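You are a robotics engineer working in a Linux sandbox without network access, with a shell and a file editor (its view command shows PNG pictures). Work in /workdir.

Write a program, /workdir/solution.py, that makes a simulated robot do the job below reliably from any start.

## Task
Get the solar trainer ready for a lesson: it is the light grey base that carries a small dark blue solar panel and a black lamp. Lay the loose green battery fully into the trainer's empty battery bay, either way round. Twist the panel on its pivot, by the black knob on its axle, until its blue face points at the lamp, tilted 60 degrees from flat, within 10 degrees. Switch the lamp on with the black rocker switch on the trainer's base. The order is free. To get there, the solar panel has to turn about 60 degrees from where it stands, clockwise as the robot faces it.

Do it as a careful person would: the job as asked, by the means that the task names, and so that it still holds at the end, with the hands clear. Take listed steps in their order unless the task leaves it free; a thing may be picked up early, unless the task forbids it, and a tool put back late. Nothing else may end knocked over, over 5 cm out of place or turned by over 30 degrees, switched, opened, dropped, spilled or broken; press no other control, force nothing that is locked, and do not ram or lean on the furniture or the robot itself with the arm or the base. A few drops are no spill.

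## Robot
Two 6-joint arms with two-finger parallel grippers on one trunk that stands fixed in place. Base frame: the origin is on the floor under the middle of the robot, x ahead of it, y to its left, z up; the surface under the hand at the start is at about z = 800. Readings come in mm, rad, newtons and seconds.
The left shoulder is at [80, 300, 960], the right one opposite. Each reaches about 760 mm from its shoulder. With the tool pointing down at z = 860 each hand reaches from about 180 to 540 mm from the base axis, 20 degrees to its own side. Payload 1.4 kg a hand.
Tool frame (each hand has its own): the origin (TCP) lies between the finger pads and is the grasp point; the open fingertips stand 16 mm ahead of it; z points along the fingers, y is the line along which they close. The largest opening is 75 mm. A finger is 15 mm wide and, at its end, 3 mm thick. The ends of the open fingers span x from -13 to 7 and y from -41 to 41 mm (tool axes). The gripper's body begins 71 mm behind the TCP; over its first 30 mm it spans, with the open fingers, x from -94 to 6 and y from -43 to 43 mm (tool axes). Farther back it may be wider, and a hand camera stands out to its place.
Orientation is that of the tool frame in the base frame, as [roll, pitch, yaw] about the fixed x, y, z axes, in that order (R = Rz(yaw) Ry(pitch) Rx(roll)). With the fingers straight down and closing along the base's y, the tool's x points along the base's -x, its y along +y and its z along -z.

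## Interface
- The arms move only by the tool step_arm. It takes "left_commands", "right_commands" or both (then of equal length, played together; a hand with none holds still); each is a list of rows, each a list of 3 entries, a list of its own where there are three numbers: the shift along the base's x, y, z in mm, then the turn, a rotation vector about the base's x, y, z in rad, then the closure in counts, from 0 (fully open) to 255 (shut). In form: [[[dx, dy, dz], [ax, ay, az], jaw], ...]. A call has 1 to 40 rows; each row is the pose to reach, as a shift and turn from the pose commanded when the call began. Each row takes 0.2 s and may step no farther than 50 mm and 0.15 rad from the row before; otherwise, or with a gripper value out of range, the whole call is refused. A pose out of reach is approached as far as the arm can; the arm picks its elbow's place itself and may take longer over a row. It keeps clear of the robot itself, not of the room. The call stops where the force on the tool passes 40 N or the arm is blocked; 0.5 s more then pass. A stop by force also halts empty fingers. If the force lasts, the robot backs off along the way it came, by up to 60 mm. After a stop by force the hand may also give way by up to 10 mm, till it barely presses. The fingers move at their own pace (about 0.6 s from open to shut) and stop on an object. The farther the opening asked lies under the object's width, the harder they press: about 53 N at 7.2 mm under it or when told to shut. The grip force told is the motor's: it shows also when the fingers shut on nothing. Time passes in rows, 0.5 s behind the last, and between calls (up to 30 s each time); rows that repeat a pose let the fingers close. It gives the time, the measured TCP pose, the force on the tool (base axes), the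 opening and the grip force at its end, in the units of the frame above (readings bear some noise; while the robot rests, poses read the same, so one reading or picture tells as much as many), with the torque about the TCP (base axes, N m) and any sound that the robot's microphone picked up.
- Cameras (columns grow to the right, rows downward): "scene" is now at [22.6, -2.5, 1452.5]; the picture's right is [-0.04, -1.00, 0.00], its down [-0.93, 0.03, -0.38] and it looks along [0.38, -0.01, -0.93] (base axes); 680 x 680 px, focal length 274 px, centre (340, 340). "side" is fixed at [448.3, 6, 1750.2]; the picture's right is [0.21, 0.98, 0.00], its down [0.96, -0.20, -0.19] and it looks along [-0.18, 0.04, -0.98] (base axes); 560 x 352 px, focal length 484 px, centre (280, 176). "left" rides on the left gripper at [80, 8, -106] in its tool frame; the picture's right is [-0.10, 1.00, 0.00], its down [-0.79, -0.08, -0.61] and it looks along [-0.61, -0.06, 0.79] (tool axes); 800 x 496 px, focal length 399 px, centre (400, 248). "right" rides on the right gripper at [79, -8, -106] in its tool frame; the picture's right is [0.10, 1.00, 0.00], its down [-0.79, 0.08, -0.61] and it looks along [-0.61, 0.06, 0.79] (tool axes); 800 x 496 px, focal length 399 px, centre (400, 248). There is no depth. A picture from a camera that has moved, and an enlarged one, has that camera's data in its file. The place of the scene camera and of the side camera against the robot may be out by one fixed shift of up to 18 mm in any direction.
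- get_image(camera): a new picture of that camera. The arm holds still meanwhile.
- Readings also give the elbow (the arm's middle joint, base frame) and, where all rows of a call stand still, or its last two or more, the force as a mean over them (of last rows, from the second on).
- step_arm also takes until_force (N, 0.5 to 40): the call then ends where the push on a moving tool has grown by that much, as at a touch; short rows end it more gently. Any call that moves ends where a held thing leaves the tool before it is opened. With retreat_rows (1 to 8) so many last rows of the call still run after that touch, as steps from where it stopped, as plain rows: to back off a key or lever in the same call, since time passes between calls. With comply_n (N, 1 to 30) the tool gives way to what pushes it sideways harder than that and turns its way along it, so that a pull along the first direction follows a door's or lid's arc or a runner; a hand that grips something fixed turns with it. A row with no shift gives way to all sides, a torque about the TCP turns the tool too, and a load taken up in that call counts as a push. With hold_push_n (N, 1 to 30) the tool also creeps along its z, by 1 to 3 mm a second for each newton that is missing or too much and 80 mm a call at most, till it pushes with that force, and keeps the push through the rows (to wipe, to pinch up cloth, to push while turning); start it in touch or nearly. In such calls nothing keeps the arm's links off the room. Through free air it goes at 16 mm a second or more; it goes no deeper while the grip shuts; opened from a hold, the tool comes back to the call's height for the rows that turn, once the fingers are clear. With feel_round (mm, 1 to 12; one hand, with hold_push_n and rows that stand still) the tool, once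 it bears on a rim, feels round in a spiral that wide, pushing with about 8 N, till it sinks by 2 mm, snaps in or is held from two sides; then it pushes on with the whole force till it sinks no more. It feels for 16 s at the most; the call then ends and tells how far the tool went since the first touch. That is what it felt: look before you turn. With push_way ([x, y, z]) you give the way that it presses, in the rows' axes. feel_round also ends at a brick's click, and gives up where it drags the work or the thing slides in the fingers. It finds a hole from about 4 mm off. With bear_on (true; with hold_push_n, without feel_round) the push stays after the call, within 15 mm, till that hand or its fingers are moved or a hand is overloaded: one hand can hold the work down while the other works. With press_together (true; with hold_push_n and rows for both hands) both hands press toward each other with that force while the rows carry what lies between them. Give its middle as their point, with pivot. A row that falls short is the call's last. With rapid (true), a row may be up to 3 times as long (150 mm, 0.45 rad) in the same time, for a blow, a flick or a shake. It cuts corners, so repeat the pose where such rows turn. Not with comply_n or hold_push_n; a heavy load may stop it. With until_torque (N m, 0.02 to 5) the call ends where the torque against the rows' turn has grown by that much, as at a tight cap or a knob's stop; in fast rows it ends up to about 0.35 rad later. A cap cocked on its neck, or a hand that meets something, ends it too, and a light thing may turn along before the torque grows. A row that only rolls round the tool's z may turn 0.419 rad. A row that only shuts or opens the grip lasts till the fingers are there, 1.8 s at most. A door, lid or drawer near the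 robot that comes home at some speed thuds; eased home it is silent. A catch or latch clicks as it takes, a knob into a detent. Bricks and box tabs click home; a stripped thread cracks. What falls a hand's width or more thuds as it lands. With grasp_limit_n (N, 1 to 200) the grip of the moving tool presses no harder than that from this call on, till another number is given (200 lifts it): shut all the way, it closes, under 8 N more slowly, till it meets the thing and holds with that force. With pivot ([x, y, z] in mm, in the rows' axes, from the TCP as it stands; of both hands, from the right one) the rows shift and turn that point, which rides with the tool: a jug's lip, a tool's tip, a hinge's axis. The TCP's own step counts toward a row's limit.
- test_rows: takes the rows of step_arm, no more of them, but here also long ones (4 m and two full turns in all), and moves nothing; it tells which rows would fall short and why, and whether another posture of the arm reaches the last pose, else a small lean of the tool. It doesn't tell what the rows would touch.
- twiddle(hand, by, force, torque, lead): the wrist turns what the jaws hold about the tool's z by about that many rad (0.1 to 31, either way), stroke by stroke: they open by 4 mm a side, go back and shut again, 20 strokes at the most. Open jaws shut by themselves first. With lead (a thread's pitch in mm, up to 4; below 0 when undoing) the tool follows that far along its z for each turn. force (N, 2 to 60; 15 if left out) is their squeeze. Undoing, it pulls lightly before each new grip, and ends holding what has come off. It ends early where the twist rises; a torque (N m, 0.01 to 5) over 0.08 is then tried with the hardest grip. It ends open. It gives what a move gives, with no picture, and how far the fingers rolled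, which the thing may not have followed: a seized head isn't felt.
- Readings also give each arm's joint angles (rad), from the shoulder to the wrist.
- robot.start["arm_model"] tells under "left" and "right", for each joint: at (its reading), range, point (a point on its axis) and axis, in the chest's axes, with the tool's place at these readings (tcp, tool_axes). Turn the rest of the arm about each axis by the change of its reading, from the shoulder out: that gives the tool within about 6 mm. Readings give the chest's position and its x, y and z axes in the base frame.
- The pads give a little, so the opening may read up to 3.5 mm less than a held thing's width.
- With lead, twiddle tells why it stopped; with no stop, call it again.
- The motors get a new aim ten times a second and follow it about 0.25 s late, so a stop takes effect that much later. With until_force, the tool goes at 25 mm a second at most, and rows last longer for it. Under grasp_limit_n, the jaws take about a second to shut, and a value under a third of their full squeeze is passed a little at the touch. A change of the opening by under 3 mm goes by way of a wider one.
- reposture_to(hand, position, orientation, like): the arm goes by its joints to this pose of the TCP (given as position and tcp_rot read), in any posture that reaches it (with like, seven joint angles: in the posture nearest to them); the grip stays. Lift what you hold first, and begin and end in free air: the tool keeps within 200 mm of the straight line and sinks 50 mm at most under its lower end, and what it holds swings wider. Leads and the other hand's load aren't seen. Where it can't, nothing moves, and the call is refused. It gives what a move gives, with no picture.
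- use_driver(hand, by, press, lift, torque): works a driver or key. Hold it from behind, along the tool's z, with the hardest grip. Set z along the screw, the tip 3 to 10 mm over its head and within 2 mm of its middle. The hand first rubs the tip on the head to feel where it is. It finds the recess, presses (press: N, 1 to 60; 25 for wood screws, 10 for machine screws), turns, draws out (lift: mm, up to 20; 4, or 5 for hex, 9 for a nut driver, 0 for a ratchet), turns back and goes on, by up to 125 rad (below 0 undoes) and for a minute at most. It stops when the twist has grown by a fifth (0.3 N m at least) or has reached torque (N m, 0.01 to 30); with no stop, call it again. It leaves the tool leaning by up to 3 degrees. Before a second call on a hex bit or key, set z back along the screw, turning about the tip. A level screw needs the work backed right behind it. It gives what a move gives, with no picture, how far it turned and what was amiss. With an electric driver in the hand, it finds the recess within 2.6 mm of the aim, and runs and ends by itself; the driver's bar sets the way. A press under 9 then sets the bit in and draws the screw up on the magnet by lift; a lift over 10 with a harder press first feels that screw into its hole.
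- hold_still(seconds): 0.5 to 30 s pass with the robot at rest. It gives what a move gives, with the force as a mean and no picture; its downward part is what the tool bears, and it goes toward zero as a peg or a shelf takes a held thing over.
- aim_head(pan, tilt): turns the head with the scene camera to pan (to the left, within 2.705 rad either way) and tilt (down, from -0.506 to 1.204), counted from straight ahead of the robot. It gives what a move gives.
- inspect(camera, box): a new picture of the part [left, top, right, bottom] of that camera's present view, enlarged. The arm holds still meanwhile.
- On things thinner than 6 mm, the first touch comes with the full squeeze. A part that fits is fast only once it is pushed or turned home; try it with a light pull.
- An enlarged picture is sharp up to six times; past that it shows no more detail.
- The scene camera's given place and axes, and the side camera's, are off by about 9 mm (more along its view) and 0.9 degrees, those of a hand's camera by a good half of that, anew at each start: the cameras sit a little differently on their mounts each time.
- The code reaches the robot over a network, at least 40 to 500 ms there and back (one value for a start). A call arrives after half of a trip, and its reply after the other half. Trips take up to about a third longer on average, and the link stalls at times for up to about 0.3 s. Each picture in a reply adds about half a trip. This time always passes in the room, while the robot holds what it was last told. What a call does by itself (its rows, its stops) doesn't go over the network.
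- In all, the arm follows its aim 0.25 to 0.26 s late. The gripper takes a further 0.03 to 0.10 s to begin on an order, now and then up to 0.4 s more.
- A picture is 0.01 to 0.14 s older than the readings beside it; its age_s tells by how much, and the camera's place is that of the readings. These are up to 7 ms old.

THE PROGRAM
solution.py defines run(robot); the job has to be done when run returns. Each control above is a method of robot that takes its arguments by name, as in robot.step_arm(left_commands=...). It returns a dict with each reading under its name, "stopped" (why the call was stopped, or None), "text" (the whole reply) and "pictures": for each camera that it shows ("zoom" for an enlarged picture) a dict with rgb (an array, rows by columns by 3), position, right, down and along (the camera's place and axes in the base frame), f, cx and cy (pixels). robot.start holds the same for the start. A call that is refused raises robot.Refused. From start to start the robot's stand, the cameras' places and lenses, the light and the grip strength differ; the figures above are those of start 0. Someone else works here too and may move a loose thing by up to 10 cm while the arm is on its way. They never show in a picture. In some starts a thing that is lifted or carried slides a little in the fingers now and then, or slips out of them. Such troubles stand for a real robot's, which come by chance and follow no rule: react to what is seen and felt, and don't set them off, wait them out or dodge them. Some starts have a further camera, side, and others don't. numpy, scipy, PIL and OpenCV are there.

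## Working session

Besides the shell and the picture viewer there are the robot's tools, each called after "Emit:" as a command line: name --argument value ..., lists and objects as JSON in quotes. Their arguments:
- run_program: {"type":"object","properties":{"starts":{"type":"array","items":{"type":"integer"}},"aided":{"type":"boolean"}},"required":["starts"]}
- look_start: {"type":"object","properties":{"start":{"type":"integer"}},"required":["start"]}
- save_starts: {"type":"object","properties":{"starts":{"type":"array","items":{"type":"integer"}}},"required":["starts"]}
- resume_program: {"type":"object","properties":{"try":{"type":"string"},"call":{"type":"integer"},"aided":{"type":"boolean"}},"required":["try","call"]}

Start 0 reads:
time: 0.0
left_position: [398.3, 299.6, 886.2]
left_tcp_rot: [3.137, 0.007, 3.131]
left_ft_force: [-0.1, -0.3, 0.4]
left_ft_torque: [0.02, -0.02, -0.01]
left_width: 75.0
left_gripper_force: 0.1
left_joint angles: [0.005, 0.463, 0.0, 1.627, 1.045, 1.576, -0.005]
left_elbow: [200.3, 296.4, 1195.5]
right_position: [308.2, -301.3, 884.9]
right_tcp_rot: [3.142, 0.012, -3.14]
right_ft_force: [-0.6, -0.3, 0.8]
right_ft_torque: [0.02, -0.03, 0.0]
right_width: 74.9
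right_gripper_force: 0.1
right_joint angles: [-0.003, 0.136, 0.0, 2.065, 0.929, 1.571, -0.005]
right_elbow: [117.5, -301.4, 1222.7]
chest position: [0.1, 0.1, 960.0]
chest axes: [[1.0, 0.0, 0.0], [0.0, 1.0, 0.0], [0.0, 0.0, 1.0]]
head pan, tilt: [-0.037, 1.185]
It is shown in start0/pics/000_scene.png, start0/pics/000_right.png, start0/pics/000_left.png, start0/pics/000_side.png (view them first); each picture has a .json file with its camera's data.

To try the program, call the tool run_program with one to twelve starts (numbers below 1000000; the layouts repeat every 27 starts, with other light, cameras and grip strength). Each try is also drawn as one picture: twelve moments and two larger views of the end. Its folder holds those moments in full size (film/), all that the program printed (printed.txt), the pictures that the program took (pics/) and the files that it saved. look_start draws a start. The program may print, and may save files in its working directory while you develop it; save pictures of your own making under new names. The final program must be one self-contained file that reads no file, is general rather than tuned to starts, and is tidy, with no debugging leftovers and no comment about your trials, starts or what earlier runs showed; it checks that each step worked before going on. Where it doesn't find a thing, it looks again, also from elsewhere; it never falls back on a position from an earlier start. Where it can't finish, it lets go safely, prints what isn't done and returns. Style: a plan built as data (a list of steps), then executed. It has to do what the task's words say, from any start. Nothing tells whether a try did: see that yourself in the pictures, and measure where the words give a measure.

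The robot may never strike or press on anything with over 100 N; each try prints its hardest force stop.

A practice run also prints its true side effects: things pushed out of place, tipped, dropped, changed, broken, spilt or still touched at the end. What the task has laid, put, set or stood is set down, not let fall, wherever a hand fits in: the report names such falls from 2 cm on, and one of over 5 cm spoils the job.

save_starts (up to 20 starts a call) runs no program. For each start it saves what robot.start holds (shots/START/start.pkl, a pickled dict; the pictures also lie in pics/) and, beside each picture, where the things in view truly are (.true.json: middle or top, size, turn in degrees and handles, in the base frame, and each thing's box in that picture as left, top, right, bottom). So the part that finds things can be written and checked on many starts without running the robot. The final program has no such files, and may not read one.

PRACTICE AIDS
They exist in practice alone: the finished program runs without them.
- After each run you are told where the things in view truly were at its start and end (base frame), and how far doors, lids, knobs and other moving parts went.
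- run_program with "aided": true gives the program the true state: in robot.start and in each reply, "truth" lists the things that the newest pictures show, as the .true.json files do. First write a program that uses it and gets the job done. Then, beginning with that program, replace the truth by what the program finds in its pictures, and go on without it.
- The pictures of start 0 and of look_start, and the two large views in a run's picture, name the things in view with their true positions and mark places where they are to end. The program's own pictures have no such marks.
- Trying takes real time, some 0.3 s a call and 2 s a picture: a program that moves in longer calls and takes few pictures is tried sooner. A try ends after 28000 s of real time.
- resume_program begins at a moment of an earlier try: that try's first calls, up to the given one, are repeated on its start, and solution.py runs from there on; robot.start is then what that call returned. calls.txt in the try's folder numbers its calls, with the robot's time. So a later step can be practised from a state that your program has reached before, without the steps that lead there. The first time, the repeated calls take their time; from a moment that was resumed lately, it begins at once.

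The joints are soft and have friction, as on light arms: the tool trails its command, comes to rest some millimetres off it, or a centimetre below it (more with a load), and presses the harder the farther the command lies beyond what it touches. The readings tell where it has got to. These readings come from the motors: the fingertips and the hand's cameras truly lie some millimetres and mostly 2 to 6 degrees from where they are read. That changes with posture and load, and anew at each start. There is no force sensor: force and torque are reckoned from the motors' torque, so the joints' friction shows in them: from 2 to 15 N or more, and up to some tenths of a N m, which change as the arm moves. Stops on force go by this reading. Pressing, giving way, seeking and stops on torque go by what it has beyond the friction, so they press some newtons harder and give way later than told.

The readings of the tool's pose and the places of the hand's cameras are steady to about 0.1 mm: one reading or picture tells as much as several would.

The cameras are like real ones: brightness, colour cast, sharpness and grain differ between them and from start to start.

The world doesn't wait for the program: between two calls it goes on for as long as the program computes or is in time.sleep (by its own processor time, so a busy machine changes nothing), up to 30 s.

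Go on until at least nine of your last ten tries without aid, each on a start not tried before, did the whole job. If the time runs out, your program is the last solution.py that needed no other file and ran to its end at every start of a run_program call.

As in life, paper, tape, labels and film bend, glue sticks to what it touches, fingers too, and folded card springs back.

```bash
cd /workdir && ls -laR . | head -50 && cat start0/pics/*.json && nproc && free -g && python3 -c "import cv2, scipy, numpy; print(cv2.__version__, scipy.__version__, numpy.__version__)"; pip list 2>/dev/null
```

```text
.:
total 16
drwxr-xr-x  4 agent agent 4096 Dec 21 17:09 .
drwxr-xr-x 22 root  root  4096 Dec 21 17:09 ..
drwxr-xr-x  2 agent agent 4096 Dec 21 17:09 pics
drwxr-xr-x  3 agent agent 4096 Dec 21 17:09 start0

./pics:
total 8
drwxr-xr-x 2 agent agent 4096 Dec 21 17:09 .
drwxr-xr-x 4 agent agent 4096 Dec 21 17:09 ..

./start0:
total 12
drwxr-xr-x 3 agent agent 4096 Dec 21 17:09 .
drwxr-xr-x 4 agent agent 4096 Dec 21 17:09 ..
drwxr-xr-x 2 agent agent 4096 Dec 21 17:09 pics

./start0/pics:
total 1764
drwxr-xr-x 2 agent agent   4096 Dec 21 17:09 .
drwxr-xr-x 3 agent agent   4096 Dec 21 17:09 ..
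-rw-r--r-- 1 agent agent    196 Jan  1  1970 000_left.json
-rw-r--r-- 1 agent agent 484189 Jan  1  1970 000_left.png
-rw-r--r-- 1 agent agent    196 Jan  1  1970 000_right.json
-rw-r--r-- 1 agent agent 417671 Jan  1  1970 000_right.png
-rw-r--r-- 1 agent agent    195 Jan  1  1970 000_scene.json
-rw-r--r-- 1 agent agent 611355 Jan  1  1970 000_scene.png
-rw-r--r-- 1 agent agent    192 Jan  1  1970 000_side.json
-rw-r--r-- 1 agent agent 261651 Jan  1  1970 000_side.png
{"position": [317.6, 307.4, 991.1], "right": [0.1078, 0.9942, 0.0034], "down": [0.7817, -0.0869, 0.6175], "along": [0.6143, -0.0639, -0.7865], "f": 399.0, "cx": 400.0, "cy": 248.0, "age_s": 0.123}{"position": [227.9, -309.4, 991.0], "right": [-0.0984, 0.9951, -0.0035], "down": [0.7801, 0.0793, 0.6207], "along": [0.618, 0.0583, -0.7841], "f": 399.0, "cx": 400.0, "cy": 248.0, "age_s": 0.104}{"position": [22.6, -2.5, 1452.5], "right": [-0.0359, -0.9994, 0.0], "down": [-0.9258, 0.0332, -0.3766], "along": [0.3764, -0.0135, -0.9264], "f": 273.6, "cx": 340.0, "cy": 340.0, "age_s": 0.093}{"position": [448.3, 6.0, 1750.2], "right": [0.2078, 0.9782, 0.0], "down": [0.9611, -0.2042, -0.1862], "along": [-0.1822, 0.0387, -0.9825], "f": 483.6, "cx": 280.0, "cy": 176.0, "age_s": 0.12}2
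               total        used        free      shared  buff/cache   available
Mem:               3           0           3           0           0           3
Swap:              0           0           0
4.12.0 1.16.1 2.3.5
```

View /workdir/start0/pics/000_scene.png

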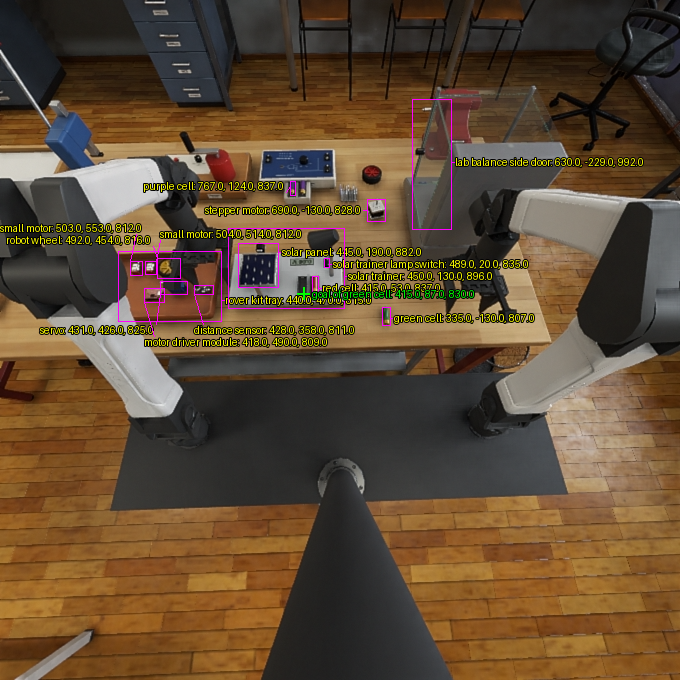

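View /workdir/start0/pics/000_right.png

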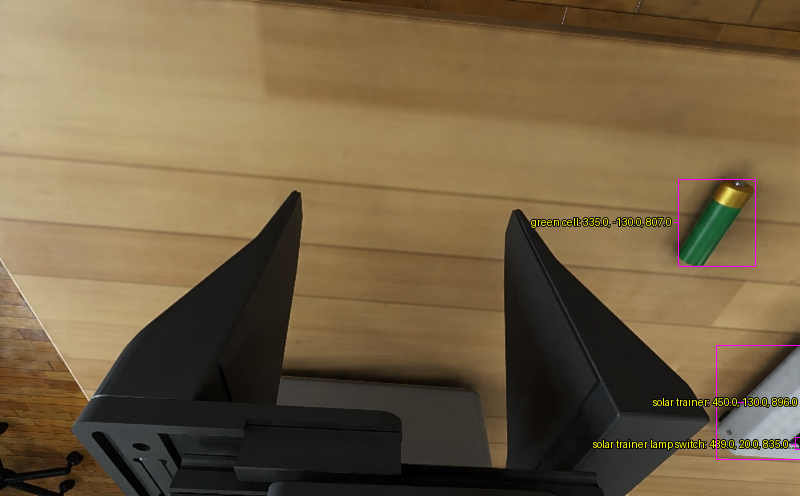

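View /workdir/start0/pics/000_left.png

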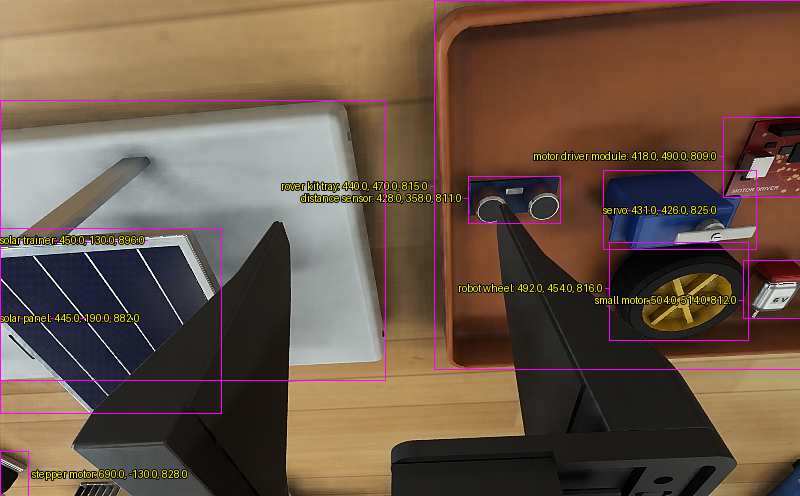

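View /workdir/start0/pics/000_side.png

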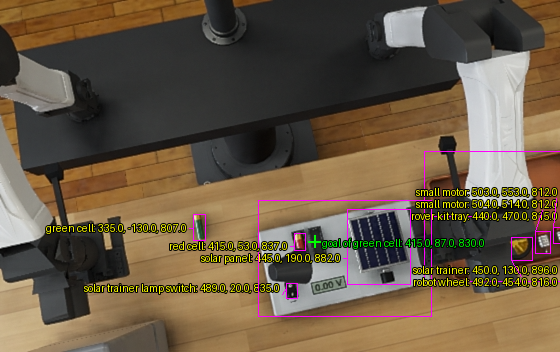

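Emit:
save_starts --starts '[0,1,2,3,4,5,6,7,8,9,10,11,12,13,14,15,16,17,18,19]'

```text
shots/0: start.pkl, pics/000_scene.true.json, pics/000_right.true.json, pics/000_left.true.json, pics/000_side.true.json
shots/1: start.pkl, pics/000_scene.true.json, pics/000_right.true.json, pics/000_left.true.json, pics/000_side.true.json
shots/2: start.pkl, pics/000_scene.true.json, pics/000_right.true.json, pics/000_left.true.json, pics/000_side.true.json
shots/3: start.pkl, pics/000_scene.true.json, pics/000_right.true.json, pics/000_left.true.json, pics/000_side.true.json
shots/4: start.pkl, pics/000_scene.true.json, pics/000_right.true.json, pics/000_left.true.json, pics/000_side.true.json
shots/5: start.pkl, pics/000_scene.true.json, pics/000_right.true.json, pics/000_left.true.json, pics/000_side.true.json
shots/6: start.pkl, pics/000_scene.true.json, pics/000_right.true.json, pics/000_left.true.json, pics/000_side.true.json
shots/7: start.pkl, pics/000_scene.true.json, pics/000_right.true.json, pics/000_left.true.json, pics/000_side.true.json
shots/8: start.pkl, pics/000_scene.true.json, pics/000_right.true.json, pics/000_left.true.json, pics/000_side.true.json
shots/9: start.pkl, pics/000_scene.true.json, pics/000_right.true.json, pics/000_left.true.json, pics/000_side.true.json
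shots/10: start.pkl, pics/000_scene.true.json, pics/000_right.true.json, pics/000_left.true.json, pics/000_side.true.json
shots/11: start.pkl, pics/000_scene.true.json, pics/000_right.true.json, pics/000_left.true.json, pics/000_side.true.json
shots/12: start.pkl, pics/000_scene.true.json, pics/000_right.true.json, pics/000_left.true.json, pics/000_side.true.json
shots/13: start.pkl, pics/000_scene.true.json, pics/000_right.true.json, pics/000_left.true.json, pics/000_side.true.json
shots/14: start.pkl, pics/000_scene.true.json, pics/000_right.true.json, pics/000_left.true.json, pics/000_side.true.json
shots/15: start.pkl, pics/000_scene.true.json, pics/000_right.true.json, pics/000_left.true.json, pics/000_side.true.json
shots/16: start.pkl, pics/000_scene.true.json, pics/000_right.true.json, pics/000_left.true.json, pics/000_side.true.json
shots/17: start.pkl, pics/000_scene.true.json, pics/000_right.true.json, pics/000_left.true.json, pics/000_side.true.json
shots/18: start.pkl, pics/000_scene.true.json, pics/000_right.true.json, pics/000_left.true.json, pics/000_side.true.json
shots/19: start.pkl, pics/000_scene.true.json, pics/000_right.true.json, pics/000_left.true.json, pics/000_side.true.json
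```

```bash
cd /workdir && ls shots/0 shots/0/pics && cat shots/0/pics/000_scene.true.json && python3 -c "
import pickle
d=pickle.load(open('shots/0/start.pkl','rb'))
for k,v in d.items():
    if k=='pictures':
        for c,p in v.items(): print(c,{a:(b if a!='rgb' else b.shape) for a,b in p.items()})
    else: print(k,':',v)
"
```

```text
shots/0:
pics
start.pkl

shots/0/pics:
000_left.json
000_left.png
000_left.true.json
000_right.json
000_right.png
000_right.true.json
000_scene.json
000_scene.png
000_scene.true.json
000_side.json
000_side.png
000_side.true.json
{"time_s": 0.0, "things": [{"name": "green cell", "centre": [335.0, -130.0, 807.0], "size": [14.0, 14.0, 50.0], "yaw": -90.0, "tilt": 90, "foot_top_z": [798.0, 816.0], "box": [382, 307, 390, 325]}, {"name": "solar trainer right cell bay", "top": [415.0, 87.0, 830.0], "size": [18.0, 54.0], "yaw": 90.0}, {"name": "solar panel", "centre": [445.0, 190.0, 882.0], "handles": [[504.0, 190.0, 882.0]], "moves": "turns", "axis": [1.0, 0.0, 0.0], "pivot": [435.0, 190.0, 882.0], "now": 0.0, "shut_open": [0.0, 80.0], "box": [238, 243, 278, 287]}, {"name": "solar trainer lamp switch", "centre": [489.0, 20.0, 835.0], "handles": [[498.0, 20.0, 839.0]], "moves": "turns", "axis": [0.0, 1.0, 0.0], "pivot": [489.0, 20.0, 834.0], "now": -7.0, "shut_open": [-7.0, 7.0], "box": [324, 258, 329, 267]}, {"name": "distance sensor", "centre": [428.0, 358.0, 811.0], "size": [45.0, 20.0, 14.0], "yaw": 89.0, "tilt": 0, "foot_top_z": [804.0, 818.0], "box": [194, 285, 213, 294]}, {"name": "servo", "centre": [431.0, 426.0, 825.0], "size": [54.0, 20.0, 43.0], "yaw": 92.0, "tilt": 0, "foot_top_z": [804.0, 847.0], "box": [160, 281, 187, 294]}, {"name": "rover kit tray", "centre": [440.0, 470.0, 815.0], "size": [300.0, 200.0, 30.0], "yaw": 90.0,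 "tilt": 0, "foot_top_z": [800.0, 830.0], "box": [118, 251, 221, 321]}, {"name": "solar trainer", "centre": [450.0, 130.0, 896.0], "size": [300.0, 160.0, 192.0], "yaw": 90.0, "tilt": 0, "foot_top_z": [800.0, 992.0], "box": [228, 228, 344, 308]}, {"name": "robot wheel", "centre": [492.0, 454.0, 816.0], "size": [65.0, 65.0, 24.0], "yaw": 89.0, "tilt": 0, "foot_top_z": [804.0, 828.0], "box": [157, 258, 180, 278]}, {"name": "motor driver module", "centre": [418.0, 490.0, 809.0], "size": [46.0, 40.0, 10.0], "yaw": 91.0, "tilt": 0, "foot_top_z": [804.0, 814.0], "box": [144, 288, 164, 302]}, {"name": "small motor", "centre": [504.0, 514.0, 812.0], "size": [21.0, 40.0, 16.0], "yaw": 90.0, "tilt": 0, "foot_top_z": [804.0, 820.0], "box": [145, 261, 156, 274]}, {"name": "red cell", "centre": [415.0, 53.0, 837.0], "size": [14.0, 14.0, 50.0], "yaw": -90.0, "tilt": 90, "foot_top_z": [828.0, 846.0], "box": [312, 276, 318, 294]}, {"name": "small motor", "centre": [503.0, 553.0, 812.0], "size": [21.0, 40.0, 16.0], "yaw": 90.0, "tilt": 0, "foot_top_z": [804.0, 820.0], "box": [130, 261, 142, 275]}, {"name": "lab balance side door", "centre": [630.0, -229.0, 992.0], "handles": [[685.0, -212.0, 998.0]], "moves": "slides", "axis": [-1.0, 0.0, 0.0], "now": 0.0, "shut_open": [0.0, 108.0], "box": [412, 99, 451, 229]}, {"name": "purple cell", "centre": [767.0, 124.0, 837.0], "size": [14.0, 14.0, 50.0], "yaw": -90.0, "tilt": 90, "foot_top_z": [828.0, 846.0], "box": [290, 181, 295, 195]}, {"name": "stepper motor", "centre": [690.0, -130.0, 828.0], "size": [42.0, 42.0, 56.0], "yaw": 105.0, "tilt": 0, "foot_top_z": [800.0, 856.0], "box": [367, 199, 385, 221]}]}stopped : None
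text : time: 0.0
left_position: [398.3, 299.6, 886.2]
left_tcp_rot: [3.137, 0.007, 3.131]
left_ft_force: [-0.1, -0.3, 0.4]
left_ft_torque: [0.02, -0.02, -0.01]
left_width: 75.0
left_gripper_force: 0.1
left_joint angles: [0.005, 0.463, 0.0, 1.627, 1.045, 1.576, -0.005]
left_elbow: [200.3, 296.4, 1195.5]
right_position: [308.2, -301.3, 884.9]
right_tcp_rot: [3.142, 0.012, -3.14]
right_ft_force: [-0.6, -0.3, 0.8]
right_ft_torque: [0.02, -0.03, 0.0]
right_width: 74.9
right_gripper_force: 0.1
right_joint angles: [-0.003, 0.136, 0.0, 2.065, 0.929, 1.571, -0.005]
right_elbow: [117.5, -301.4, 1222.7]
chest position: [0.1, 0.1, 960.0]
chest axes: [[1.0, 0.0, 0.0], [0.0, 1.0, 0.0], [0.0, 0.0, 1.0]]
head pan, tilt: [-0.037, 1.185]
time : 0.0
left_position : [398.3, 299.6, 886.2]
left_tcp_rot : [3.137, 0.007, 3.131]
left_ft_force : [-0.1, -0.3, 0.4]
left_ft_torque : [0.02, -0.02, -0.01]
left_width : 75.0
left_gripper_force : 0.1
left_joint angles : [0.005, 0.463, 0.0, 1.627, 1.045, 1.576, -0.005]
left_elbow : [200.3, 296.4, 1195.5]
right_position : [308.2, -301.3, 884.9]
right_tcp_rot : [3.142, 0.012, -3.14]
right_ft_force : [-0.6, -0.3, 0.8]
right_ft_torque : [0.02, -0.03, 0.0]
right_width : 74.9
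right_gripper_force : 0.1
right_joint angles : [-0.003, 0.136, 0.0, 2.065, 0.929, 1.571, -0.005]
right_elbow : [117.5, -301.4, 1222.7]
chest position : [0.1, 0.1, 960.0]
chest axes : [[1.0, 0.0, 0.0], [0.0, 1.0, 0.0], [0.0, 0.0, 1.0]]
head pan, tilt : [-0.037, 1.185]
scene {'position': array([  22.6,   -2.5, 1452.5]), 'right': array([-0.0359, -0.9994,  0.    ]), 'down': array([-0.9258,  0.0332, -0.3766]), 'along': array([ 0.3764, -0.0135, -0.9264]), 'f': 273.6, 'cx': 340.0, 'cy': 340.0, 'age_s': 0.093, 'rgb': (680, 680, 3)}
right {'position': array([ 227.9, -309.4,  991. ]), 'right': array([-0.0984,  0.9951, -0.0035]), 'down': array([0.7801, 0.0793, 0.6207]), 'along': array([ 0.618 ,  0.0583, -0.7841]), 'f': 399.0, 'cx': 400.0, 'cy': 248.0, 'age_s': 0.104, 'rgb': (496, 800, 3)}
left {'position': array([317.6, 307.4, 991.1]), 'right': array([0.1078, 0.9942, 0.0034]), 'down': array([ 0.7817, -0.0869,  0.6175]), 'along': array([ 0.6143, -0.0639, -0.7865]), 'f': 399.0, 'cx': 400.0, 'cy': 248.0, 'age_s': 0.123, 'rgb': (496, 800, 3)}
side {'position': array([ 448.3,    6. , 1750.2]), 'right': array([0.2078, 0.9782, 0.    ]), 'down': array([ 0.9611, -0.2042, -0.1862]), 'along': array([-0.1822,  0.0387, -0.9825]), 'f': 483.6, 'cx': 280.0, 'cy': 176.0, 'age_s': 0.12, 'rgb': (352, 560, 3)}
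arm_model : {'left': {'at': [0.00489, 0.46304, 0.0, 1.62612, 1.04493, 1.57603, -0.00506], 'range': [[-2.58309, 3.01942], [-1.53589, 2.05949], [0.0, 0.0], [0.03491, 3.05433], [-1.53589, 1.53589], [0.03491, 3.10669], [-2.05949, 2.05949]], 'point': [[60.0, 300.0, -40.9], [80.0, 299.9, 0.0], [80.0, 299.9, 0.0], [197.9, 299.3, 236.2], [440.5, 298.1, 166.9], [480.5, 297.9, 93.2], [441.3, 298.3, 57.6]], 'axis': [[0.0, 0.0, -1.0], [0.0049, 1.0, 0.0], [0.0, 0.0, 0.0], [0.0049, 1.0, 0.0], [0.0049, 1.0, 0.0], [1.0, -0.0049, 0.0074], [-0.0075, -0.0051, 1.0]], 'slides': [False, False, False, False, False, False, False], 'tcp': [398.3, 299.4, -73.7], 'tool_axes': [[-0.9999, 0.01, -0.0074], [0.0099, 0.9999, 0.0052], [0.0075, 0.0051, -1.0]]}, 'right': {'at': [-0.00367, 0.13683, 0.0, 2.06438, 0.92869, 1.57097, -0.00471], 'range': [[-2.58309, 3.01942], [-1.53589, 2.05949], [0.0, 0.0], [0.03491, 3.05433], [-1.53589, 1.53589], [0.03491, 3.10669], [-2.05949, 2.05949]], 'point': [[60.0, -300.0, -40.9], [80.0, -300.0, 0.0], [80.0, -300.0, 0.0], [116.0, -300.2, 261.5], [349.3, -301.0, 165.5], [389.6, -301.2, 92.0], [350.6, -301.1, 56.3]], 'axis': [[0.0, 0.0, 1.0], [0.0037, 1.0, 0.0], [0.0, 0.0, 0.0], [0.0037, 1.0, 0.0], [0.0037, 1.0, 0.0], [-0.9999, 0.0037, -0.0116], [0.0116, -0.0003, -0.9999]], 'slides': [False, False, False, False, False, False, False], 'tcp': [308.1, -301.2, -75.2], 'tool_axes': [[-0.9999, -0.0011, -0.0116], [-0.0011, 1.0, -0.0003], [0.0116, -0.0003, -0.9999]]}}
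```

Emit:
save_starts --starts '[20,21,22,23,24,25,26,27,28,29,30,31,32,33,34,35,36,37,38,39]'

```text
shots/20: start.pkl, pics/000_scene.true.json, pics/000_right.true.json, pics/000_left.true.json, pics/000_side.true.json
shots/21: start.pkl, pics/000_scene.true.json, pics/000_right.true.json, pics/000_left.true.json, pics/000_side.true.json
shots/22: start.pkl, pics/000_scene.true.json, pics/000_right.true.json, pics/000_left.true.json, pics/000_side.true.json
shots/23: start.pkl, pics/000_scene.true.json, pics/000_right.true.json, pics/000_left.true.json, pics/000_side.true.json
shots/24: start.pkl, pics/000_scene.true.json, pics/000_right.true.json, pics/000_left.true.json, pics/000_side.true.json
shots/25: start.pkl, pics/000_scene.true.json, pics/000_right.true.json, pics/000_left.true.json, pics/000_side.true.json
shots/26: start.pkl, pics/000_scene.true.json, pics/000_right.true.json, pics/000_left.true.json, pics/000_side.true.json
shots/27: start.pkl, pics/000_scene.true.json, pics/000_right.true.json, pics/000_left.true.json, pics/000_side.true.json
shots/28: start.pkl, pics/000_scene.true.json, pics/000_right.true.json, pics/000_left.true.json, pics/000_side.true.json
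shots/29: start.pkl, pics/000_scene.true.json, pics/000_right.true.json, pics/000_left.true.json, pics/000_side.true.json
shots/30: start.pkl, pics/000_scene.true.json, pics/000_right.true.json, pics/000_left.true.json, pics/000_side.true.json
shots/31: start.pkl, pics/000_scene.true.json, pics/000_right.true.json, pics/000_left.true.json, pics/000_side.true.json
shots/32: start.pkl, pics/000_scene.true.json, pics/000_right.true.json, pics/000_left.true.json, pics/000_side.true.json
shots/33: start.pkl, pics/000_scene.true.json, pics/000_right.true.json, pics/000_left.true.json, pics/000_side.true.json
shots/34: start.pkl, pics/000_scene.true.json, pics/000_right.true.json, pics/000_left.true.json, pics/000_side.true.json
shots/35: start.pkl, pics/000_scene.true.json, pics/000_right.true.json, pics/000_left.true.json, pics/000_side.true.json
shots/36: start.pkl, pics/000_scene.true.json, pics/000_right.true.json, pics/000_left.true.json, pics/000_side.true.json
shots/37: start.pkl, pics/000_scene.true.json, pics/000_right.true.json, pics/000_left.true.json, pics/000_side.true.json
shots/38: start.pkl, pics/000_scene.true.json, pics/000_right.true.json, pics/000_left.true.json, pics/000_side.true.json
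shots/39: start.pkl, pics/000_scene.true.json, pics/000_right.true.json, pics/000_left.true.json, pics/000_side.true.json
```

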